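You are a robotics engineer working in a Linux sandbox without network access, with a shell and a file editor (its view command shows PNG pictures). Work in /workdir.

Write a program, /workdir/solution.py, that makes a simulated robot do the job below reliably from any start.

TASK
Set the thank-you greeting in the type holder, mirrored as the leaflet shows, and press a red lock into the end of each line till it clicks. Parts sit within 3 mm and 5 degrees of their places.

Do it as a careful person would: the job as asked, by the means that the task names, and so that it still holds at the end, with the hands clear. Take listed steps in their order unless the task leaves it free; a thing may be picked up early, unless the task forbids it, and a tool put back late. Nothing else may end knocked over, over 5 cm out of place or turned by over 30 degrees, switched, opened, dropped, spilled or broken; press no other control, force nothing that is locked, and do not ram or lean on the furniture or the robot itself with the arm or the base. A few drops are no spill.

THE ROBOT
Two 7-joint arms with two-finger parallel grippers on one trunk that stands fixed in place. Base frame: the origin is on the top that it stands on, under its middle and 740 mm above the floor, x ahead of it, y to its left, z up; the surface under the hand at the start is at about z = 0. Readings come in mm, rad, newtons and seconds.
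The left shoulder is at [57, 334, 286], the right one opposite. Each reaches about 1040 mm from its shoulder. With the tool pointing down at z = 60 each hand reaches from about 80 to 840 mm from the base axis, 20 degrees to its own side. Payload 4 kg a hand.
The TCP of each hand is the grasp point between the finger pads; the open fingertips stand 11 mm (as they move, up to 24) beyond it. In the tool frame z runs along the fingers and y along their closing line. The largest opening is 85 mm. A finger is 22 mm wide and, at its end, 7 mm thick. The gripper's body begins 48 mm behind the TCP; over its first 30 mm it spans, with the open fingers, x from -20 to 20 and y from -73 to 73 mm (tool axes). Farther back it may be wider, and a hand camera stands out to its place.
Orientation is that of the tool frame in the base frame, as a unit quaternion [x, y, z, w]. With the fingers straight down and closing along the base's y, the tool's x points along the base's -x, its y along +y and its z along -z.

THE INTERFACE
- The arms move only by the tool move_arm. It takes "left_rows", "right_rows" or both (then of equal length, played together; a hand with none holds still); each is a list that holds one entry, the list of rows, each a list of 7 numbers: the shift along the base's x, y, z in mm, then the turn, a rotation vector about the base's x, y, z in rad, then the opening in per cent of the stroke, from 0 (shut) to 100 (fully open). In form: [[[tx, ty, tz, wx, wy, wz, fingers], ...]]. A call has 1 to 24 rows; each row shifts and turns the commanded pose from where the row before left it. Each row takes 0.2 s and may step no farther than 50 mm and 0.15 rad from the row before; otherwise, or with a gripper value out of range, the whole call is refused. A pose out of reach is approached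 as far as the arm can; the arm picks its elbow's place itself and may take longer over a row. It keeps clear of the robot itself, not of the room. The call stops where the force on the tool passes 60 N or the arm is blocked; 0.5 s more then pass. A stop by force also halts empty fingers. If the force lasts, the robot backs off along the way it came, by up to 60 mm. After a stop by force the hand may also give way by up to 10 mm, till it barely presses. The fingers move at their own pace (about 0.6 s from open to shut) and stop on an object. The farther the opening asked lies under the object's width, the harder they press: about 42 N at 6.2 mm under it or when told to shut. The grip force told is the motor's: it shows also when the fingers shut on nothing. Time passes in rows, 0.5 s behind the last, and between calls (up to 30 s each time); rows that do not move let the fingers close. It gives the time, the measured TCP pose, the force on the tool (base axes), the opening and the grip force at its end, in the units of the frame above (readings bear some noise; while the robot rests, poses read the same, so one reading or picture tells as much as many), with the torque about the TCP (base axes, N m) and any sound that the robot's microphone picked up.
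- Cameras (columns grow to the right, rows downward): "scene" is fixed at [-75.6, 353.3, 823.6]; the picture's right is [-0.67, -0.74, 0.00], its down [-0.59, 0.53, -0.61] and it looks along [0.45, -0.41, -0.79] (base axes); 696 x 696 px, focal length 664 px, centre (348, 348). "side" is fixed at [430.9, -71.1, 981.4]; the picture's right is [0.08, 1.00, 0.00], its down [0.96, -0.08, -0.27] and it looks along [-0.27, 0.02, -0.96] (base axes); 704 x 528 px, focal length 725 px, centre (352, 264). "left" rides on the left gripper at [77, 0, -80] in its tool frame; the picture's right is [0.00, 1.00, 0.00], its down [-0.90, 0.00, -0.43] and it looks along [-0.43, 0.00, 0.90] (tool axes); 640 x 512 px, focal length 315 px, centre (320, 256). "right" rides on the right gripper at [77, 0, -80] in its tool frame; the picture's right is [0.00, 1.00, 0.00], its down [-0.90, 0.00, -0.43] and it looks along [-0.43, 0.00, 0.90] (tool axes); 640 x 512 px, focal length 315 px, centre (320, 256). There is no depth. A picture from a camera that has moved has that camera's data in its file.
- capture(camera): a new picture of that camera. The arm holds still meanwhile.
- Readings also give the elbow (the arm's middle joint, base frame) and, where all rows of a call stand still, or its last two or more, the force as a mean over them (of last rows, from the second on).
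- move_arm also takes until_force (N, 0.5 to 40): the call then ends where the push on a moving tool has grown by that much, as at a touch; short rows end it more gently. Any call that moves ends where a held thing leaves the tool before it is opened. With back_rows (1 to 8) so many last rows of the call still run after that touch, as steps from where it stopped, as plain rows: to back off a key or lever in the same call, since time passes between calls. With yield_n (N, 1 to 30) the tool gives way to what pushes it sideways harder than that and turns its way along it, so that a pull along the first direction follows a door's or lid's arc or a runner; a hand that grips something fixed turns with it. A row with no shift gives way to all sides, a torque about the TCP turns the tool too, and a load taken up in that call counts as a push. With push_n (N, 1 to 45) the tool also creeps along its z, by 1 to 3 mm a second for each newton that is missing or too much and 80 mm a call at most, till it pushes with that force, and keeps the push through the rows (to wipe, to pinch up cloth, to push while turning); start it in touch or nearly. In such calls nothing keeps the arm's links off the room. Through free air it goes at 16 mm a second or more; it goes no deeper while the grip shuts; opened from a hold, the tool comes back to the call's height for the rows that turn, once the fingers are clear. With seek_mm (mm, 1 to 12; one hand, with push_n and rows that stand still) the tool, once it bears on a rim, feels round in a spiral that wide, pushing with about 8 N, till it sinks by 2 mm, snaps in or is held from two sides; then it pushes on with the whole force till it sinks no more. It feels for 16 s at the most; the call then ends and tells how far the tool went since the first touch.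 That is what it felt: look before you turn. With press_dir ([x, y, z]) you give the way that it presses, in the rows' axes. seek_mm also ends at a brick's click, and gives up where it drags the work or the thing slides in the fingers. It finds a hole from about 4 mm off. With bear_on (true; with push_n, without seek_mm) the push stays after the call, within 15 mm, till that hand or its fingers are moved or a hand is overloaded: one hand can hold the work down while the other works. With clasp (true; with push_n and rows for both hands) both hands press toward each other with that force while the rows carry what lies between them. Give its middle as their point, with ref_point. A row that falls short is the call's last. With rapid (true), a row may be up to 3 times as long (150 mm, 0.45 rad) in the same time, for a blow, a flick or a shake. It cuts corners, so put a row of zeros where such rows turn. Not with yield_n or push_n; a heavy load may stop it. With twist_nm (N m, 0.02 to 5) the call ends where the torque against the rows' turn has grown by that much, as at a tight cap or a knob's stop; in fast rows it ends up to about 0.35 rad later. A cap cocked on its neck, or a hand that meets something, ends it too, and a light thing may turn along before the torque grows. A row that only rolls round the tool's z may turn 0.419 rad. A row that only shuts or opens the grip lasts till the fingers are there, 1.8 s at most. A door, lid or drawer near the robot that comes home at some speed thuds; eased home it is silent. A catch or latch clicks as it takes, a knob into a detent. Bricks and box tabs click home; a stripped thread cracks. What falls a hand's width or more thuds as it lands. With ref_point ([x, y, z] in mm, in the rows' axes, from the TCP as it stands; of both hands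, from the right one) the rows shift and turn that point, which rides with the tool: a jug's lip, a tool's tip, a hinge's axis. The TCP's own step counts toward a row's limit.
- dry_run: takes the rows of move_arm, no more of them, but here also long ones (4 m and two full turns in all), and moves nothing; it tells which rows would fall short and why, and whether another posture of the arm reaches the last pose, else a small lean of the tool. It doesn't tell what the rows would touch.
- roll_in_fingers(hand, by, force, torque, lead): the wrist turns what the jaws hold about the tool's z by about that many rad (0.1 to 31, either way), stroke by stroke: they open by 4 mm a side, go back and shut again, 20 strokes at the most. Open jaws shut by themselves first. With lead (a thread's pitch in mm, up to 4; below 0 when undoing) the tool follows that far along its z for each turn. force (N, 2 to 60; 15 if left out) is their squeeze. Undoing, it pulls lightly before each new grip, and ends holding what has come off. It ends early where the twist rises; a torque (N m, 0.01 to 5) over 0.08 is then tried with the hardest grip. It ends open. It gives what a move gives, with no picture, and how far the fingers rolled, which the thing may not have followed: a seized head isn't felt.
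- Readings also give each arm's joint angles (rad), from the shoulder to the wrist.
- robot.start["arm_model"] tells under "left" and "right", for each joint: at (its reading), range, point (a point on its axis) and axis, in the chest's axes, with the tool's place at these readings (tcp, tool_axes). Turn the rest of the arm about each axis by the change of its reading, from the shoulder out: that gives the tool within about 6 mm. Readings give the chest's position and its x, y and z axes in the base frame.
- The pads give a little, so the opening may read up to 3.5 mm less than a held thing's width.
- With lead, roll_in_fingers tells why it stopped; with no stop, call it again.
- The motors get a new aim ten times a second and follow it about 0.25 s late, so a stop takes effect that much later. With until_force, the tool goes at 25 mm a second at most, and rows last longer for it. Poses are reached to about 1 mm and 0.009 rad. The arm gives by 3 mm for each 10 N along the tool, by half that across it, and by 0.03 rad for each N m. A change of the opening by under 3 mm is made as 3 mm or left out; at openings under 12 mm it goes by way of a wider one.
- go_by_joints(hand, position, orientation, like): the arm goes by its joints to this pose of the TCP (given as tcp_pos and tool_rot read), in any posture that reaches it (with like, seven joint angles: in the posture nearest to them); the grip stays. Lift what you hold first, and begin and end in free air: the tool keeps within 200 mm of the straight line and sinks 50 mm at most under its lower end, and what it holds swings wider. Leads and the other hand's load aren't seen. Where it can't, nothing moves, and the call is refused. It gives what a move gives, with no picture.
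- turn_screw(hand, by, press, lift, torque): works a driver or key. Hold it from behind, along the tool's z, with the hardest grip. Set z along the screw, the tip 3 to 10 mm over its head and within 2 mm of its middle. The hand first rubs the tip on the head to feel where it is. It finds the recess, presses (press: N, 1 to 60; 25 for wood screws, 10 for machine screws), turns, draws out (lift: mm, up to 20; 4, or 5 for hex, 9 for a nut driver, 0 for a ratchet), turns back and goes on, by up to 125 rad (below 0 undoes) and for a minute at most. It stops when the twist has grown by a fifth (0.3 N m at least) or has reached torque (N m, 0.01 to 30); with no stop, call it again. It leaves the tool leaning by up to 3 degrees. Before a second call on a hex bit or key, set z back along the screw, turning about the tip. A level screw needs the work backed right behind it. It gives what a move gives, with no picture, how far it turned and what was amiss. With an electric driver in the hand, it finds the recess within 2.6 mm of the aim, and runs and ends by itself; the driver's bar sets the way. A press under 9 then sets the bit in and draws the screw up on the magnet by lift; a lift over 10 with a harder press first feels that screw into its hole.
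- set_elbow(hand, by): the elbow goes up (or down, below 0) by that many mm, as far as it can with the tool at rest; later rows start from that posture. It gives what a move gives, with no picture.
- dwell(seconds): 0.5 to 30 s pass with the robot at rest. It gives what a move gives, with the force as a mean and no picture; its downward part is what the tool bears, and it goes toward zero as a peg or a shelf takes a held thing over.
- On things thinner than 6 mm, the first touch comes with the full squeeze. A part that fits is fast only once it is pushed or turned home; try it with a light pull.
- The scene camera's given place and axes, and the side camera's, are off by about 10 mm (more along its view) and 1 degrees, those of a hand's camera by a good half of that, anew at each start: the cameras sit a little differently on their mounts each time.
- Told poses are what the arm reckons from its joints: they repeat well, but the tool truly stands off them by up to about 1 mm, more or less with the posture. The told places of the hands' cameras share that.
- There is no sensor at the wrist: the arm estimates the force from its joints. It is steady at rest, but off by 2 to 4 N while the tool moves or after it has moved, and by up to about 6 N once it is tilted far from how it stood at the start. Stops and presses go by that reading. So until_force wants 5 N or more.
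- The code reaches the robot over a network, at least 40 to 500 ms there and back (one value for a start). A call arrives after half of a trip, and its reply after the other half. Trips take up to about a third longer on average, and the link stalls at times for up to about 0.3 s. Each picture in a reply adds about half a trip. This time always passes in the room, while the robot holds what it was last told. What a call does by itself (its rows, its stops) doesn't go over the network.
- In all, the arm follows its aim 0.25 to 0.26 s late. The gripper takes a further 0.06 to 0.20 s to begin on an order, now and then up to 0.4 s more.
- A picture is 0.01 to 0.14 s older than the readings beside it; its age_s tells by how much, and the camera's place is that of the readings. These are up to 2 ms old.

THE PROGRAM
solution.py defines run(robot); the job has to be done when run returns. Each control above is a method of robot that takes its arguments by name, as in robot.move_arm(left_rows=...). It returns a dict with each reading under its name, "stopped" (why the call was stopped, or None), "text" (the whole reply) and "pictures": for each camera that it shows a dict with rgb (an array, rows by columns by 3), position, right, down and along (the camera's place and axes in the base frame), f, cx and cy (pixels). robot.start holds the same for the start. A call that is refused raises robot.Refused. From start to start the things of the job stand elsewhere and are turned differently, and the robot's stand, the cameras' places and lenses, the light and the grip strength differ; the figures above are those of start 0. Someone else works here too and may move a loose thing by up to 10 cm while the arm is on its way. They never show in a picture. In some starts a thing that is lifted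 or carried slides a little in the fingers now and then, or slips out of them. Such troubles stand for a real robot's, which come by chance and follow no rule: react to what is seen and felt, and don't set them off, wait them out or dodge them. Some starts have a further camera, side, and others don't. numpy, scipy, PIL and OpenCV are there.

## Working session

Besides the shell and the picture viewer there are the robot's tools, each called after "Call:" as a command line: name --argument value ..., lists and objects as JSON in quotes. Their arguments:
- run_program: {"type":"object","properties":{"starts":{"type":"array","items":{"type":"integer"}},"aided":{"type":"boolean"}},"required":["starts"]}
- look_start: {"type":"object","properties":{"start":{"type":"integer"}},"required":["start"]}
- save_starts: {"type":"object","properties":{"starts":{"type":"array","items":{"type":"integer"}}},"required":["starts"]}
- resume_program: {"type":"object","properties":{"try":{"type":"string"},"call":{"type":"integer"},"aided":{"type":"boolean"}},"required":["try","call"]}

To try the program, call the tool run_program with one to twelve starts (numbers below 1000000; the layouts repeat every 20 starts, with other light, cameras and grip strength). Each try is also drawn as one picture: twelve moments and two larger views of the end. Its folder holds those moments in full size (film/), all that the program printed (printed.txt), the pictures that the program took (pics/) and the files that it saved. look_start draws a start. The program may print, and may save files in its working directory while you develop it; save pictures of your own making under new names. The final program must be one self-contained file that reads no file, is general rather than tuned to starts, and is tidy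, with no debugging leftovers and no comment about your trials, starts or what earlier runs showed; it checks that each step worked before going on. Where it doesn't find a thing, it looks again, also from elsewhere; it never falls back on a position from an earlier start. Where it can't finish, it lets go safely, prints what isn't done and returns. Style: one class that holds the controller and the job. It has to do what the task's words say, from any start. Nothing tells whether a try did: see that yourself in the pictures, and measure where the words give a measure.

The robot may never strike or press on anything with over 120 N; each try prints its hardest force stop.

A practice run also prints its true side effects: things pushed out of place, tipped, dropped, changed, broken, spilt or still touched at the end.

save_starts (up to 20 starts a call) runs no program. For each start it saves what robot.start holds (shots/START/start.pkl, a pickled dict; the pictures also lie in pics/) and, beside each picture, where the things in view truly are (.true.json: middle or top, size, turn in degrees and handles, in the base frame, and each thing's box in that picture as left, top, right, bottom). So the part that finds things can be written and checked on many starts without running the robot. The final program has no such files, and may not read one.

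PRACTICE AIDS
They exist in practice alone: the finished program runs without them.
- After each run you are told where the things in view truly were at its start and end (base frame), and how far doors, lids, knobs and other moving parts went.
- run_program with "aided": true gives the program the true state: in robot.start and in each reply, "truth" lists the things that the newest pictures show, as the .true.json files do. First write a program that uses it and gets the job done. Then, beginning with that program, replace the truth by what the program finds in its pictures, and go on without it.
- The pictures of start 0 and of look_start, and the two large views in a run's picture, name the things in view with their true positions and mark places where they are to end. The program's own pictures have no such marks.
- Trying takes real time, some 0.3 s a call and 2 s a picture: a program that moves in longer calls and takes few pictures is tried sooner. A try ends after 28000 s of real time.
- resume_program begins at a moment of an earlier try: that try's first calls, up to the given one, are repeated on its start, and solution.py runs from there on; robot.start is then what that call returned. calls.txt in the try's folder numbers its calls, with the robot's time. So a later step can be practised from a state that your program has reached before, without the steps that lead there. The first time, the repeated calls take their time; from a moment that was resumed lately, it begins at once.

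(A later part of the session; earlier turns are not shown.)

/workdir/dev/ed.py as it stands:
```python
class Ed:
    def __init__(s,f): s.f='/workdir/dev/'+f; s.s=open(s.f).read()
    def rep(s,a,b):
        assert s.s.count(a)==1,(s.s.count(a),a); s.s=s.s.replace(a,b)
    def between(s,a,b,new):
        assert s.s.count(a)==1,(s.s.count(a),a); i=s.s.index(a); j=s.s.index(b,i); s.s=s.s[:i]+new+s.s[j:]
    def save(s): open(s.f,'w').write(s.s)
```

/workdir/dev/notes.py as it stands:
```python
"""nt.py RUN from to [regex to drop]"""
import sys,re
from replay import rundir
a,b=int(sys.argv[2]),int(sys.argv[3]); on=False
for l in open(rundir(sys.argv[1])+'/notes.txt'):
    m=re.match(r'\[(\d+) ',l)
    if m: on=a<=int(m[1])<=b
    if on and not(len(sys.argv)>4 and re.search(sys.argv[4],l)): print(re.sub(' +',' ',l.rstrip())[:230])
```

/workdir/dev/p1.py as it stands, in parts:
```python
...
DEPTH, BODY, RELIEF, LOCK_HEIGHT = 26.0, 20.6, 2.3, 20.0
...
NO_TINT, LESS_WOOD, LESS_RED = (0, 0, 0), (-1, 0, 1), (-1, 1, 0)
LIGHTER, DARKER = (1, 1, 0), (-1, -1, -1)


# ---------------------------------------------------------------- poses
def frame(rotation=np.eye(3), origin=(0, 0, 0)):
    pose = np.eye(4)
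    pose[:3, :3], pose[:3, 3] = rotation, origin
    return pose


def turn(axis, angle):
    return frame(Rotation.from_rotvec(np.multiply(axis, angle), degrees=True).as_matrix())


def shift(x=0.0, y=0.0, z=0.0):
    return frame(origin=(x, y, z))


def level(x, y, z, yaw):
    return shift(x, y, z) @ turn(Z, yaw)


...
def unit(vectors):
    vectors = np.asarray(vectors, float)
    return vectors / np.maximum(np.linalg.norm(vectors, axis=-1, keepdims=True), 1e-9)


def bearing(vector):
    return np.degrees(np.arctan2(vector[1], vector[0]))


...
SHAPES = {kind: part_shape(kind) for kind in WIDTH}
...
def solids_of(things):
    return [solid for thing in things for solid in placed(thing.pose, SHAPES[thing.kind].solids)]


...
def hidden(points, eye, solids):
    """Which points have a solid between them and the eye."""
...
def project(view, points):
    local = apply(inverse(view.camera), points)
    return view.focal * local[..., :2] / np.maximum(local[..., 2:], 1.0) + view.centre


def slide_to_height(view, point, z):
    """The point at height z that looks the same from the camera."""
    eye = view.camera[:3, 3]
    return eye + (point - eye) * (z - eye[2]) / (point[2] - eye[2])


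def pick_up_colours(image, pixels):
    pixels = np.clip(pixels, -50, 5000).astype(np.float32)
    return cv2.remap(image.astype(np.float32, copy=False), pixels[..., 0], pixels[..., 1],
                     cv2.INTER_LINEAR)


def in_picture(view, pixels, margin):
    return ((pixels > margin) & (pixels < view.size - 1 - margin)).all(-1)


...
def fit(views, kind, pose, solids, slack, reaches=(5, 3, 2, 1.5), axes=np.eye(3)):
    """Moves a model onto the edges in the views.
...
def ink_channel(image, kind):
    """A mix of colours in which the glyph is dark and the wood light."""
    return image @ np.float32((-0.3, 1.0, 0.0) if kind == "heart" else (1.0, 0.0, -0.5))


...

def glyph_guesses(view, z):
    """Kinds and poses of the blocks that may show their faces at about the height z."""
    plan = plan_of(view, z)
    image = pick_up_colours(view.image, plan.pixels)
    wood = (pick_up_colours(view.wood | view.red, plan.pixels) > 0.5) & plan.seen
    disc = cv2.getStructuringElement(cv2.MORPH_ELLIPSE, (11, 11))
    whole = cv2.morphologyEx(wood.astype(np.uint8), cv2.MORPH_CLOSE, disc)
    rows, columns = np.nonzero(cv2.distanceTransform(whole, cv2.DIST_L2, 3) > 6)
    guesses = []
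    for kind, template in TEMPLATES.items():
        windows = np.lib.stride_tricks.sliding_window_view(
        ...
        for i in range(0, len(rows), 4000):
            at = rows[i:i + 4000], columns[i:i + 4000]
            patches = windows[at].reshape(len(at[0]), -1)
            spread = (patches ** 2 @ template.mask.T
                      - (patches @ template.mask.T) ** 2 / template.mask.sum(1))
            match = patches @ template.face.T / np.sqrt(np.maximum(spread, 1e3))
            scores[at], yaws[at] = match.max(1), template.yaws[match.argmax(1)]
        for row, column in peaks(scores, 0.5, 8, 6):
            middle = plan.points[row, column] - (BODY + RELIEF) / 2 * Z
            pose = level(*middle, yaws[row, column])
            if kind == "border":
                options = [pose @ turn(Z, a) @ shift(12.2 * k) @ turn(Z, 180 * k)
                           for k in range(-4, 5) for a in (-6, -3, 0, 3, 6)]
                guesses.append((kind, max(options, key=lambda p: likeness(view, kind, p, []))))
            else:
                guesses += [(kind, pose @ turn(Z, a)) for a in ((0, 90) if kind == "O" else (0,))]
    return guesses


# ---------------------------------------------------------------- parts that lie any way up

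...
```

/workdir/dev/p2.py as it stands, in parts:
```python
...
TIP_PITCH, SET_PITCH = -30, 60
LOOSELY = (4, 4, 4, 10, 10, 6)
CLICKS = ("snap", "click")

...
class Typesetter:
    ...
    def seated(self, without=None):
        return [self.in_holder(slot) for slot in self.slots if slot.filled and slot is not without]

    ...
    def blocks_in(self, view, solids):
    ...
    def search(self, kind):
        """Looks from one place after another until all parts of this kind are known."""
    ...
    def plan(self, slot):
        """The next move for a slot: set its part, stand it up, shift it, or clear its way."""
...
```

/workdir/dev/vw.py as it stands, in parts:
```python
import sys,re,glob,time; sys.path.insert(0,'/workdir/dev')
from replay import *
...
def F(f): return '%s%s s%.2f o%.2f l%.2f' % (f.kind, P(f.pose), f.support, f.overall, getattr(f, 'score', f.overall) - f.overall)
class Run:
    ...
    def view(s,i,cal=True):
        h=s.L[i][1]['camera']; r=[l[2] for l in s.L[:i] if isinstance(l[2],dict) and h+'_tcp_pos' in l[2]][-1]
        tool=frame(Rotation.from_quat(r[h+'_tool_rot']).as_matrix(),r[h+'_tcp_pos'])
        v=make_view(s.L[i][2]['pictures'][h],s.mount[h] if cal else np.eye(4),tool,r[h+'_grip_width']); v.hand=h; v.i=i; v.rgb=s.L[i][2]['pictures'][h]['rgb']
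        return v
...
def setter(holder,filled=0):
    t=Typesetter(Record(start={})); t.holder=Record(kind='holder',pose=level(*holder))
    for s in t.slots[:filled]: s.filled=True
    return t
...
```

View /workdir/pics/x.png

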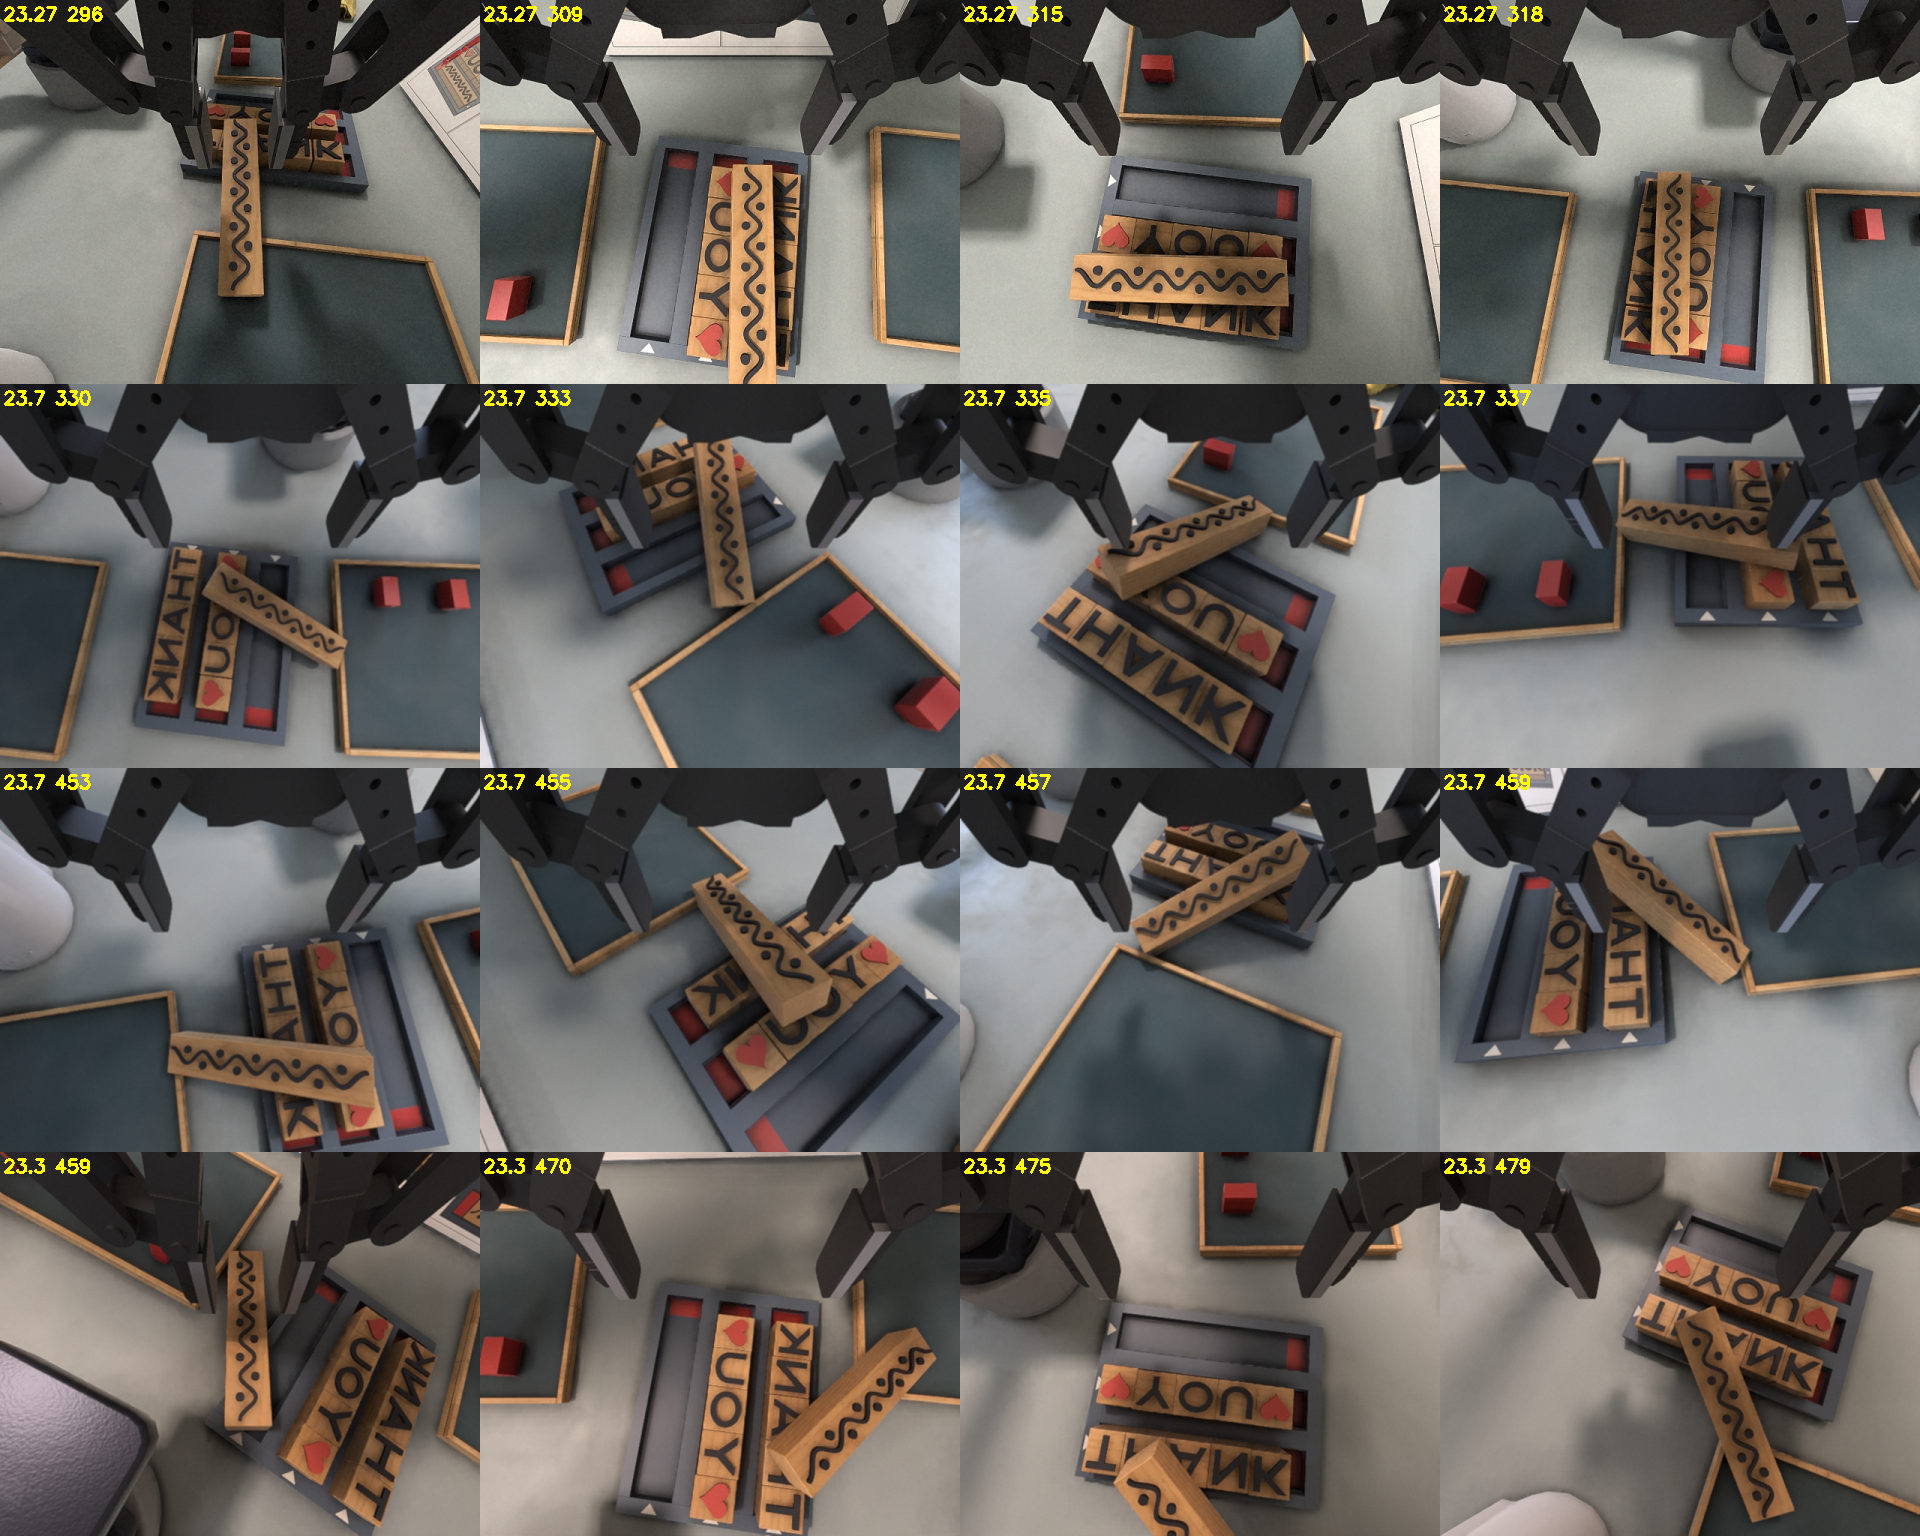

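```bash
cd /workdir/dev; cp p1.py p1_023.bak; cp p2.py p2_023.bak; python3 notes.py 23.27 303 324 "fingers|last" | cut -c1-200 | tail -22; cat > /tmp/e5.py <<'EOF'
import sys; sys.path.insert(0,'/workdir/dev')
from ed import Ed
e=Ed('p1.py')
e.rep('''LIGHTER, DARKER = (1, 1, 0), (-1, -1, -1)
''','''LIGHTER, DARKER = (1, 1, 0), (-1, -1, -1)
LOOSELY = (4, 4, 4, 10, 10, 6)
''')
e.rep('''def glyph_guesses(view, z):
    """Kinds and poses of the blocks that may show their faces at about the height z."""
''','''def border_guess(view, point, yaw):
    """How the whole border lies, at any height and slope, if its wave bends at this point."""
    shape, eye = SHAPES["border"], view.camera[:3, 3]
    height, aside, slope, step = np.mgrid[22:63:5, -6:7:1.5, -0.6:0.7:0.1, -4:5].reshape(4, -1, 1)
    angle = np.radians(yaw + aside)
    along = unit(np.cos(angle) * X + np.sin(angle) * Y + slope * unit(eye - point))
    middle = slide_to_height(view, point, height) + 12.2 * step * along
    along *= (-1) ** step
    across = unit(np.cross(Z, along))
    face = np.mgrid[-63:64:3, -7.5:8:3].reshape(2, -1).T
    ink = pick_up_colours(shape.ink, (face[None] + shape.half[:2]) * 4 - 0.5)[0]
    points = middle[:, None] + face @ np.stack([along, across], axis=1)
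    colours = pick_up_colours(ink_channel(view.image, "border"), project(view, points))
    best = np.argmin(unit(colours - colours.mean(1, keepdims=True)) @ ink)
    axes = np.stack([along[best], across[best], np.cross(along[best], across[best])], axis=1)
    pose = frame(axes, middle[best]) @ shift(z=-(BODY + RELIEF) / 2)
    return fit([view], "border", pose, [], LOOSELY).pose


def glyph_guesses(view, z):
    """Kinds and poses of the blocks that may show their faces at about the height z."""
''')
e.between('''            middle = plan.points[row, column] - (BODY + RELIEF) / 2 * Z''','''    return guesses


# ---------------------------------------------------------------- parts that lie''','''            point, yaw = plan.points[row, column], yaws[row, column]
            if kind == "border":
                guesses.append((kind, border_guess(view, point, yaw)))
            else:
                guesses += [(kind, level(*point - (BODY + RELIEF) / 2 * Z, yaw + angle))
                            for angle in ((0, 90) if kind == "O" else (0,))]
''')
e.save()
e=Ed('p2.py')
e.rep('''LOOSELY = (4, 4, 4, 10, 10, 6)
''','')
e.save()
EOF
python3 /tmp/e5.py; cat > bt.py <<'EOF'
"""Border detection on all recorded views of the border-drop runs, against the truth."""
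from vw import *
def truth(R,i):
    T=R.L[i][2].get('truth'); T=T['things'] if isinstance(T,dict) else T
    return next((q for q in T or [] if 'border' in q['name']),None)
tot=[0,0,0]
for name in sys.argv[1:]:
    R=Run(name); h=[float(x) for x in re.findall(r'calibrated .*\((\S+) (\S+) \S+ y(\S+)',R.notes)[-1]]
    t=setter((h[0],h[1],0,h[2]),10)
    t.boards=[Record(kind='board',pose=level(float(a),float(b),0,float(c))) for a,b,c in re.findall(r'board\((\S+) (\S+) \S+ y(\S+)',R.notes)[:2]]
    first=int(re.search(r'\[(\d+) \S+ DROP',R.notes)[1]); seen={}
    for i in R.caps:
        q=truth(R,i) if i>first else None
        if not q or q['centre'][2]>48 or q['tilt']>60: continue
        v=R.view(i); c=np.array(q['centre'],float)
        ends=c+np.outer([-60,60],turn(Z,q['yaw'])[:3,0])
        key=(*np.round(c/4)*4,q['tilt'])
        if not in_picture(v,project(v,ends),5).all() or hidden(ends,v.camera[:3,3],v.gripper).any() or len(seen.get(key,''))>=5: continue
        t0=time.time(); S=solids_of([t.holder]+t.boards+t.seated())
        f=[p for p in t.blocks_in(v,S) if p.kind=='border']
        ok=bool(f) and np.linalg.norm(f[0].pose[:3,3]+1.3*Z-c)<4 and abs((bearing(f[0].pose[:,0])-q['yaw']+180)%360-180)<5
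        seen[key]=seen.get(key,'')+('+' if ok else 'X' if f else '-'); tot[0 if ok else 2 if f else 1]+=1
        if not ok: print('   ',name,i,F(f[0]) if f else None,q['centre'],q['yaw'],q['tilt'],'%.1fs'%(time.time()-t0),flush=True)
    print(name,{tuple(map(int,k)):s for k,s in seen.items()},flush=True)
print(tot)
EOF
timeout 570 python3 bt.py 23.27 23.7 23.3 23.12 2>&1 | cut -c1-260
```

```text
[309 569s] holder True holder(228.4 -93.3 -0.1 y172.7 t0.1) s0.68 o0.72 l0.00
[312 583s] holder True holder(228.5 -93.2 0.1 y172.7 t0.1) s0.66 o0.70 l0.00
[315 592s] holder True holder(228.4 -93.5 -0.2 y172.7 t0.1) s0.73 o0.74 l0.00
[315 592s] survey left
 lock(191.2 57.6 16.0 y85.6 t0.0) s0.71 o0.80 l1.00
[315 592s] search border
[318 604s] survey left
 lock(190.9 57.7 15.9 y87.6 t0.0) s0.81 o0.80 l1.00
[318 604s] examine border [ 212. -112. 18.]
[324 622s] => None | TRUE letter o block [221.0, -93.0, 18.0] y173.0 t0 [6.0, 29.0]
[324 622s] survey left
[324 622s] survey left
[324 622s] survey left
 border(265.2 -114.4 39.1 y179.6 t0.1) s0.65 o0.63 l0.78
[324 622s] inspect ['H', 'A', 'N', 'K', 'heart', 'Y', 'O', 'U', 'heart'] min 9
[324 622s] search T
    23.27 315 None [216.0, -113.0, 41.0] 179.0 0 3.2s
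    23.27 320 None [216.0, -113.0, 41.0] 179.0 0 1.9s
23.27 {(192, -192, 32, 12): '++', (216, -112, 40, 0): '++-+-'}
    23.7 321 None [215.0, -46.0, 31.0] -120.0 17 3.4s
    23.7 324 None [215.0, -46.0, 31.0] -120.0 17 3.3s
    23.7 327 None [215.0, -46.0, 31.0] -120.0 17 3.4s
    23.7 330 None [215.0, -46.0, 31.0] -120.0 17 3.0s
    23.7 335 None [215.0, -46.0, 31.0] -120.0 17 2.4s
    23.7 459 None [224.0, -165.0, 34.0] -140.0 24 1.0s
    23.7 468 None [224.0, -165.0, 34.0] -140.0 24 1.9s
23.7 {(216, -48, 32, 17): '-----', (224, -156, 40, 20): '+++++', (224, -164, 32, 24): '+-++-'}
    23.3 459 None [147.0, -36.0, 22.0] -155.0 13 2.8s
23.3 {(148, -36, 24, 13): '++-', (152, -200, 32, 16): '+++++'}
    23.12 284 None [225.0, -147.0, 23.0] -91.0 3 1.6s
    23.12 321 None [210.0, -151.0, 23.0] -125.0 3 1.8s
23.12 {(224, -148, 24, 3): '++-++', (216, -96, 24, 0): '++', (208, -152, 24, 3): '++-++', (236, -100, 24, 0): '++', (224, -108, 24, 15): '+++', (224, -84, 16, 0): '++'}
[37, 12, 0]
```

```bash
cd /workdir; wc -l dev/p1.py dev/p2.py; cat dev/build.sh; sed -n 1,420p dev/p1.py
```

```text
  747 dev/p1.py
 1050 dev/p2.py
 1797 total
#!/bin/bash
cd /workdir
if [ "$1" = final ]; then cat dev/p1.py dev/p2.py > solution.py
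elif [ "${1:0:5}" = drops ]; then (cat dev/p1.py dev/p2.py dev/tail.py; echo "_DROP = $2"; cat dev/$1.py) > solution.py
else cat dev/p1.py dev/p2.py dev/tail.py > solution.py; fi
python3 -c "import solution" && wc -l solution.py; rm -rf __pycache__
"""Sets the mirrored thank-you greeting in the type holder and locks its three lines.

Everything is found with the two hand cameras, by fitting the edges of small models of the
holder, the boards and the parts. The holder also serves to calibrate both cameras.
Lengths are in mm, angles in degrees, and a pose is a 4 x 4 matrix.
"""
import functools
import itertools
from types import SimpleNamespace as Record

import cv2
import numpy as np
from scipy.optimize import least_squares
from scipy.spatial.transform import Rotation

# The job. In the holder's frame the white arrows lie at +x and the first line at +y.
LINES = (("T", "H", "A", "N", "K"), ("heart", "Y", "O", "U", "heart"), ("border",))
WIDTH = {"T": 24, "H": 26, "A": 28, "N": 26, "K": 25, "Y": 27, "O": 28, "U": 26,
         "heart": 24, "border": 129, "lock": 14}
BLOCKS = tuple(kind for kind in WIDTH if kind != "lock")
SAME_BOTH_WAYS = ("H", "N", "O", "lock")
DEPTH, BODY, RELIEF, LOCK_HEIGHT = 26.0, 20.6, 2.3, 20.0
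LINE_Y = (41.0, 0.0, -41.0)
HOLDER_X, HOLDER_Y, RAIL, FLOOR = 82.3, 63.0, 13.0, 6.0
CHANNEL_X, CHANNEL_Y = 72.4, 14.3
ARROW_X, PATCH_X, LOCK_X = 78.4, -58.9, -64.7
BOARD_X, BOARD_Y, BOARD_RIM, BOARD_FLOOR, BOARD_TOP = 105.0, 85.0, 4.0, 6.0, 9.0
AREA = (40, 520, -540, 540)

X, Y, Z = np.eye(3)
SHARP, CREASE, OUTLINE, PAINT = range(4)
NO_TINT, LESS_WOOD, LESS_RED = (0, 0, 0), (-1, 0, 1), (-1, 1, 0)
LIGHTER, DARKER = (1, 1, 0), (-1, -1, -1)
LOOSELY = (4, 4, 4, 10, 10, 6)


# ---------------------------------------------------------------- poses

def frame(rotation=np.eye(3), origin=(0, 0, 0)):
    pose = np.eye(4)
    pose[:3, :3], pose[:3, 3] = rotation, origin
    return pose


def turn(axis, angle):
    return frame(Rotation.from_rotvec(np.multiply(axis, angle), degrees=True).as_matrix())


def shift(x=0.0, y=0.0, z=0.0):
    return frame(origin=(x, y, z))


def level(x, y, z, yaw):
    return shift(x, y, z) @ turn(Z, yaw)


def twist(six):
    return frame(Rotation.from_rotvec(six[3:], degrees=True).as_matrix(), six[:3])


def apply(pose, points):
    return np.asarray(points) @ pose[:3, :3].T + pose[:3, 3]


def inverse(pose):
    return frame(pose[:3, :3].T, -pose[:3, :3].T @ pose[:3, 3])


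def unit(vectors):
    vectors = np.asarray(vectors, float)
    return vectors / np.maximum(np.linalg.norm(vectors, axis=-1, keepdims=True), 1e-9)


def bearing(vector):
    return np.degrees(np.arctan2(vector[1], vector[0]))


def rotation_between(start, end):
    return Rotation.from_matrix(end[:3, :3] @ start[:3, :3].T).as_rotvec(degrees=True)


def angle_between(first, second):
    return np.linalg.norm(rotation_between(first, second))


def distance(first, second):
    return np.linalg.norm(first[:3, 3] - second[:3, 3])


def tilt(pose):
    return np.degrees(np.arccos(np.clip(pose[2, 2], -1, 1)))


# ---------------------------------------------------------------- models

def oval(x, y, half_x, half_y, start=0, end=360, steps=24):
    angles = np.radians(np.linspace(start, end, steps + 1))[:steps if end - start == 360 else None]
    return list(zip(x + half_x * np.cos(angles), y + half_y * np.sin(angles)))


def mirrored(half):
    return list(half) + [(-x, y) for x, y in reversed(half) if x]


def glyph(kind):
    """The raised face of a block as seen from above: its outlines and its holes."""
    if kind == "heart":
        t = np.linspace(0, 2 * np.pi, 40, endpoint=False)
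        height = 13 * np.cos(t) - 5 * np.cos(2 * t) - 2 * np.cos(3 * t) - np.cos(4 * t)
        return [list(zip(9.5 * np.sin(t) ** 3, 0.59 * height + 1.6))], []
    if kind == "border":
        x = np.linspace(-61.5, 61.5, 81)
        wave = np.c_[x, 4.5 * np.cos(2 * np.pi * x / 24.4)]
        side = unit(np.gradient(wave, axis=0))[:, ::-1] * (-1.05, 1.05)
        dots = [oval(12.2 * k, 4.5 if k % 2 else -4.5, 2.6, 2.6, steps=8) for k in range(-4, 5)]
        return [np.vstack([wave + side, (wave - side)[::-1]])] + dots, []
    outline = {
        "T": mirrored([(9, 10), (9, 6.3), (1.9, 6.3), (1.9, -10)]),
        "H": mirrored([(6.9, 1.9), (6.9, 10), (10.6, 10), (10.6, -10), (6.9, -10), (6.9, -1.9)]),
        "A": mirrored([(2, 10), (11.5, -10), (7.5, -10), (5.6, -6)]),
        "N": [(-10.1, 10), (-6.4, 10), (-6.4, -4.3), (6.6, 10), (10.1, 10),
              (10.1, -10), (6.4, -10), (6.4, 4.3), (-6.6, -10), (-10.1, -10)],
        "K": [(-10.1, 10), (-4.4, 10), (6.4, 1), (6.4, 10), (10.1, 10), (10.1, -10), (6.4, -10),
              (6.4, -3.8), (2.4, -0.9), (-5.5, -10), (-10.2, -10), (-0.4, 1.6)],
        "Y": mirrored([(0, 2.2), (6.6, 10), (11.1, 10), (1.9, -1.2), (1.9, -10)]),
        "O": oval(0, 0, 11.3, 10),
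        "U": [(10.3, 10)] + oval(0, -1.5, 10.3, 8.5, 0, -180, 12) + [(-10.3, 10), (-6.6, 10)]
             + oval(0, -1.5, 6.6, 4.8, -180, 0, 10) + [(6.6, 10)],
    }[kind]
    holes = {"A": [[(0, 5.7), (3.8, -2.3), (-3.8, -2.3)]], "O": [oval(0, 0, 7.6, 6.3)]}
    return [outline], holes.get(kind, [])


def sides(polygon):
    """Start, end and outward normal of each side."""
    starts = np.array(polygon, float)
    ends = np.roll(starts, -1, axis=0)
    sense = np.sign(np.sum(starts[:, 0] * ends[:, 1] - starts[:, 1] * ends[:, 0]))
    return list(zip(starts, ends, sense * unit(ends - starts)[:, ::-1] * (1, -1)))


def edge(start, end, first, second, mode, tint, step, out=None):
    """Samples of an edge between two faces; the colour changes by `tint` toward `out`."""
    start, end = np.array(start, float), np.array(end, float)
    count = max(1, round(np.linalg.norm(end - start) / step))
    out = np.add(first, second) if out is None else out
    return [np.r_[start + (end - start) * (i + 0.5) / count, unit(end - start),
                  first, second, out, tint, mode] for i in range(count)]


def prism_edges(profile, half_y, tint, step):
    """Edges of a convex x-z profile drawn out along y."""
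    faces = [(np.insert(a, 1, 0), np.insert(b, 1, 0), np.insert(n, 1, 0))
             for a, b, n in sides(profile)]
    rows = []
    for i, (start, end, normal) in enumerate(faces):
        before = faces[i - 1][2]
        mode = OUTLINE if normal @ before > 0.8 else SHARP
        rows += edge(start - half_y * Y, start + half_y * Y, normal, before, mode, tint, step)
        for way in (Y, -Y):
            rows += edge(start + half_y * way, end + half_y * way, normal, way, SHARP, tint, step)
    return rows


def ring_edges(polygon, z, mode, tint, step, hole=False):
    rows = []
    for start, end, normal in sides(polygon):
        wall = np.r_[-normal if hole else normal, 0]
        rows += edge(np.r_[start, z], np.r_[end, z], Z if mode == PAINT else wall, Z,
                     mode, tint, step, wall)
    return rows


def rectangle(half_x, half_y, x=0.0, y=0.0):
    return [(x + half_x, y + half_y), (x - half_x, y + half_y),
            (x - half_x, y - half_y), (x + half_x, y - half_y)]


def box(x0, x1, y0, y1, z0, z1):
    """A solid, as its middle and its half sizes."""
    low, high = np.array([x0, y0, z0], float), np.array([x1, y1, z1], float)
    return (low + high) / 2, abs(high - low) / 2


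def make_shape(rows, solids, **more):
    rows = np.array(rows)
    points, along, first, second, out, tint = (rows[:, i:i + 3] for i in range(0, 18, 3))
    return Record(points=points, along=along, first=first, second=second, out=out, tint=tint,
                  mode=rows[:, 18], solids=solids, **more)


def part_shape(kind):
    """A block or a lock, with its origin in the middle of its body."""
    half = np.array([WIDTH[kind], DEPTH, LOCK_HEIGHT if kind == "lock" else BODY]) / 2
    x, y, z = half
    if kind == "lock":
        profile = mirrored([(x, z), (x, 6 - z), (x - 2, -z)])
        rows, ink = prism_edges(np.multiply(profile, 0.99), y - 0.12, LESS_RED, 1.5), None
        solids = [box(-x, x, -y, y, -z, z)]
    else:
        profile = rectangle(x, z)
        rows = prism_edges(profile, y, LESS_WOOD, 3.0 if kind == "border" else 2.0)
        ink = np.zeros((int(DEPTH) * 4, WIDTH[kind] * 4), np.uint8)
        for hole, polygons in enumerate(glyph(kind)):
            for polygon in polygons:
                rows += ring_edges(polygon, z, CREASE, LIGHTER, 2.0, hole)
                rows += ring_edges(polygon, z + RELIEF, OUTLINE, LIGHTER, 2.0, hole)
                pixels = np.round(((np.array(polygon) + (x, y)) * 4 - 0.5) * 16).astype(np.int32)
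                cv2.fillPoly(ink, [pixels], 0 if hole else 255, shift=4)
        ink = cv2.GaussianBlur(ink.astype(np.float32) / 255, (0, 0), 2.5)
        solids = [box(-x, x, -y, y, -z, z), box(2.5 - x, x - 2.5, 3 - y, y - 3, z, z + RELIEF)]
    corners = np.array([(a, side, b) for a, b in profile for side in (-y, y)])
    return make_shape(rows, solids, half=half, corners=corners, ink=ink)


def holder_shape():
    rows = ring_edges(rectangle(HOLDER_X, HOLDER_Y), RAIL, SHARP, NO_TINT, 4.0)
    for y in LINE_Y:
        rows += ring_edges(rectangle(CHANNEL_X, CHANNEL_Y, 0, y), RAIL, SHARP, NO_TINT, 4.0, True)
        rows += ring_edges([(74.2, y), (80.5, y + 5.3), (80.5, y - 5.3)], RAIL, PAINT, DARKER, 2.0)
        rows += edge((PATCH_X, y - 10, FLOOR), (PATCH_X, y + 10, FLOOR),
                     Z, Z, PAINT, LESS_RED, 4.0, X)
    walls = [-HOLDER_Y] + [y + s * CHANNEL_Y for y in LINE_Y[::-1] for s in (-1, 1)] + [HOLDER_Y]
    solids = [box(-HOLDER_X, HOLDER_X, a, b, 0, RAIL) for a, b in zip(walls[::2], walls[1::2])]
    solids += [box(s * CHANNEL_X, s * HOLDER_X, -HOLDER_Y, HOLDER_Y, 0, RAIL) for s in (-1, 1)]
    solids += [box(-HOLDER_X, HOLDER_X, -HOLDER_Y, HOLDER_Y, 0, FLOOR)]
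    patches = [box(-CHANNEL_X, PATCH_X, y - CHANNEL_Y, y + CHANNEL_Y, FLOOR, FLOOR) for y in LINE_Y]
    return make_shape(rows, solids, patches=patches)


def board_shape():
    x, y = BOARD_X - BOARD_RIM, BOARD_Y - BOARD_RIM
    rows = ring_edges(rectangle(BOARD_X, BOARD_Y), BOARD_TOP, OUTLINE, LESS_WOOD, 6.0)
    rows += ring_edges(rectangle(x, y), BOARD_TOP, OUTLINE, LESS_WOOD, 6.0, True)
    rows += ring_edges(rectangle(x, y), BOARD_FLOOR, CREASE, LESS_WOOD, 6.0, True)
    rims = [box(s * x, s * BOARD_X, -BOARD_Y, BOARD_Y, 0, BOARD_TOP) for s in (-1, 1)]
    rims += [box(-BOARD_X, BOARD_X, s * y, s * BOARD_Y, 0, BOARD_TOP) for s in (-1, 1)]
    return make_shape(rows, rims + [box(-x, x, -y, y, 0, BOARD_FLOOR)], rims=rims)


SHAPES = {kind: part_shape(kind) for kind in WIDTH}
SHAPES.update(holder=holder_shape(), board=board_shape())


def fingertip(opening):
    """How far the fingertips stand beyond the TCP."""
    return np.sqrt(57.15 ** 2 - (opening / 2 - 6.0) ** 2) - 33.1


def gripper_boxes(opening, margin=0.0):
    """Pads, finger backs, links and palm in the tool frame."""
    inner, tip = opening / 2, fingertip(opening)
    boxes = [box(-21, 21, -45, 45, -78, -48), box(-38, 38, -38, 38, -150, -78)]
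    for s in (-1, 1):
        boxes += [box(-11, 11, s * inner, s * (inner + 6.8), tip - 38, tip),
                  box(-7.5, 7.5, s * (inner + 6.8), s * (inner + 12.8), tip - 38, tip - 4),
                  box(-19.5, 19.5, s * (inner - 3), s * (inner + 36), -78, tip - 38)]
    return [(middle, half + margin) for middle, half in boxes]


def placed(pose, boxes):
    return [(pose @ shift(*middle), half) for middle, half in boxes]


def solids_of(things):
    return [solid for thing in things for solid in placed(thing.pose, SHAPES[thing.kind].solids)]


def box_corners(pose, half):
    return apply(pose, np.array(list(itertools.product((-1, 1), repeat=3))) * half)


def corners_of(solids):
    return np.vstack([box_corners(*solid) for solid in solids])


def in_solid_frames(points, solids):
    poses = np.array([pose for pose, _ in solids])
    local = (points[None] - poses[:, None, :3, 3]) @ poses[:, :3, :3]
    return local, np.array([half for _, half in solids])[:, None]


def hidden(points, eye, solids):
    """Which points have a solid between them and the eye."""
    if not solids or not len(points):
        return np.zeros(len(points), bool)
    local, half = in_solid_frames(np.vstack([points, eye]), solids)
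    ray = local[:, -1:] - local[:, :-1]
    ray[abs(ray) < 1e-9] = 1e-9
    low, high = (0.1 - half - local[:, :-1]) / ray, (half - 0.1 - local[:, :-1]) / ray
    enter, leave = np.minimum(low, high).max(2), np.maximum(low, high).min(2)
    return ((leave > np.maximum(enter, 0)) & (enter < 1)).any(0)


def clearance(points, solids):
    """The least distance from the points to the solids; below zero inside one."""
    local, half = in_solid_frames(points, solids)
    beyond = abs(local) - half
    return (np.linalg.norm(np.maximum(beyond, 0), axis=2) + np.minimum(beyond.max(2), 0)).min()


# ---------------------------------------------------------------- pictures

def make_view(picture, mount, tool, opening):
    """A picture with its camera's pose and with colour maps that are free of its cast."""
    axes = np.stack([picture["right"], picture["down"], picture["along"]], axis=1)
    told = frame(Rotation.from_matrix(axes).as_matrix(), picture["position"])
    image = cv2.GaussianBlur(np.asarray(picture["rgb"], np.float32), (0, 0), 0.7)
    red, green, blue = np.moveaxis(np.log(image + 10), 2, 0)
    grey = (green >= np.percentile(green, 55)) & (red - blue <= np.percentile(red - blue, 80))
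    rosy, yellow = (hue - np.median(hue[grey] if grey.any() else hue)
                    for hue in (red - green, green - blue))
    ruddy = ((rosy > 0.16) & (abs(yellow) < 0.45 * rosy)).astype(np.uint8)
    return Record(told=told, camera=told @ mount, focal=picture["f"], tool=tool, image=image,
                  centre=np.array([picture["cx"], picture["cy"]]) - 0.5,
                  size=np.array(image.shape[1::-1]), light=blue, warmth=rosy + yellow,
                  red=cv2.erode(ruddy, cv2.getStructuringElement(cv2.MORPH_CROSS, (3, 3))) > 0,
                  wood=(rosy + yellow > 0.27) & (yellow > 0.45 * rosy) & (yellow - rosy < 0.55),
                  gripper=placed(tool, gripper_boxes(opening, 0.8)))


def project(view, points):
    local = apply(inverse(view.camera), points)
    return view.focal * local[..., :2] / np.maximum(local[..., 2:], 1.0) + view.centre


def slide_to_height(view, point, z):
    """The point at height z that looks the same from the camera."""
    eye = view.camera[:3, 3]
    return eye + (point - eye) * (z - eye[2]) / (point[2] - eye[2])


def pick_up_colours(image, pixels):
    pixels = np.clip(pixels, -50, 5000).astype(np.float32)
    return cv2.remap(image.astype(np.float32, copy=False), pixels[..., 0], pixels[..., 1],
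                     cv2.INTER_LINEAR)


def in_picture(view, pixels, margin):
    return ((pixels > margin) & (pixels < view.size - 1 - margin)).all(-1)


def silhouette(view, points):
    mask = np.zeros(view.red.shape, np.uint8)
    hull = cv2.convexHull(np.clip(project(view, points), -3000, 3000).astype(np.float32))
    cv2.fillConvexPoly(mask, np.round(hull * 8).astype(np.int32), 1, shift=3)
    return mask.astype(bool)


def covered(view, solids, grow=0):
    mask = np.zeros(view.red.shape, bool)
    for pose, half in solids:
        mask |= silhouette(view, box_corners(pose, half + grow))
    return mask


def plan_of(view, z):
    """A millimetre grid on the plane z: its points, their pixels and which are in sight."""
    x, y = np.meshgrid(np.arange(*AREA[:2]), np.arange(*AREA[2:]))
    points = np.stack([x, y, np.full(x.shape, z)], axis=-1).astype(float)
    pixels = project(view, points)
    steep = unit(view.camera[:3, 3] - points)[..., 2] > 0.6
    free = pick_up_colours(covered(view, view.gripper), pixels) < 0.5
    return Record(points=points, pixels=pixels, seen=in_picture(view, pixels, 2) & steep & free)


def peaks(scores, least, apart, count):
    """Row and column of the highest local maxima."""
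    top = cv2.dilate(scores, np.ones((2 * apart + 1, 2 * apart + 1), np.uint8))
    found = np.argwhere((scores >= top) & (scores > least))
    return found[np.argsort(-scores[tuple(found.T)])[:count]]


# ---------------------------------------------------------------- fitting a model's edges

def visible_edges(view, shape, pose, solids):
    """The edge samples that the view should show, with their normals in the picture."""
    eye = view.camera[:3, 3]
    sight = apply(inverse(pose), eye) - shape.points
    first, second = (sight * shape.first).sum(1) > 0, (sight * shape.second).sum(1) > 0
    shown = np.select([shape.mode == CREASE, shape.mode == OUTLINE],
                      [first & second, (first != second) & (second | (shape.second[:, 2] < 1))],
                      first | second)
    points = apply(pose, shape.points)
    pixels = project(view, points)
    index = np.flatnonzero(shown & in_picture(view, pixels, 6))
    own = placed(pose, shape.solids) if len(shape.solids) > 2 else []
    index = index[~hidden(points[index], eye, solids + view.gripper + own)]
    pixels = pixels[index]

    def way(vectors):
        return project(view, apply(pose, (shape.points + 0.1 * vectors)[index])) - pixels

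    along = unit(way(shape.along))
    normal = along[:, ::-1] * (-1, 1)
    normal *= np.where((normal * way(shape.out)).sum(1) < 0, -1, 1)[:, None]
    tinted = (shape.mode != SHARP) | (first != second)
    tint = (shape.tint * tinted[:, None])[index]
    across = abs(normal @ pixels.T - (normal * pixels).sum(1)[:, None])
    beside = abs(along @ pixels.T - (along * pixels).sum(1)[:, None])
    crowded = ((across > 0.3) & (across < 2.5) & (beside < 5) & (abs(along @ along.T) > 0.95))
    keep = tint.any(1) | ~crowded.any(1)
    return index[keep], pixels[keep], normal[keep], tint[keep]


def match_edges(view, shape, pose, solids, reach):
    """Looks along each edge sample's normal, `reach` pixels each way, for the edge itself."""
    index, pixels, normal, tint = visible_edges(view, shape, pose, solids)
    offset = strength = np.zeros(len(index))
    if len(index):
        steps = np.arange(-reach - 1, reach + 1.01, 0.5)
        line = pixels[:, None] + steps[None, :, None] * normal[:, None]
        side = (normal[:, ::-1] * (-1, 1))[:, None]
        colours = sum(pick_up_colours(view.image, line + k * side) for k in (-2, -1, 0, 1, 2)) / 5
        change = colours[:, 2:] - colours[:, :-2]
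        slope = np.linalg.norm(change, axis=2)
        crest = (slope[:, 1:-1] >= slope[:, 2:]) & (slope[:, 1:-1] >= slope[:, :-2])
        crest &= (change[:, 1:-1] * tint[:, None]).sum(2) >= 0
        merit = crest * np.sqrt(slope[:, 1:-1]) * np.exp(-(steps[2:-2] / reach) ** 2)
        best, rows = merit.argmax(1), np.arange(len(index))
```

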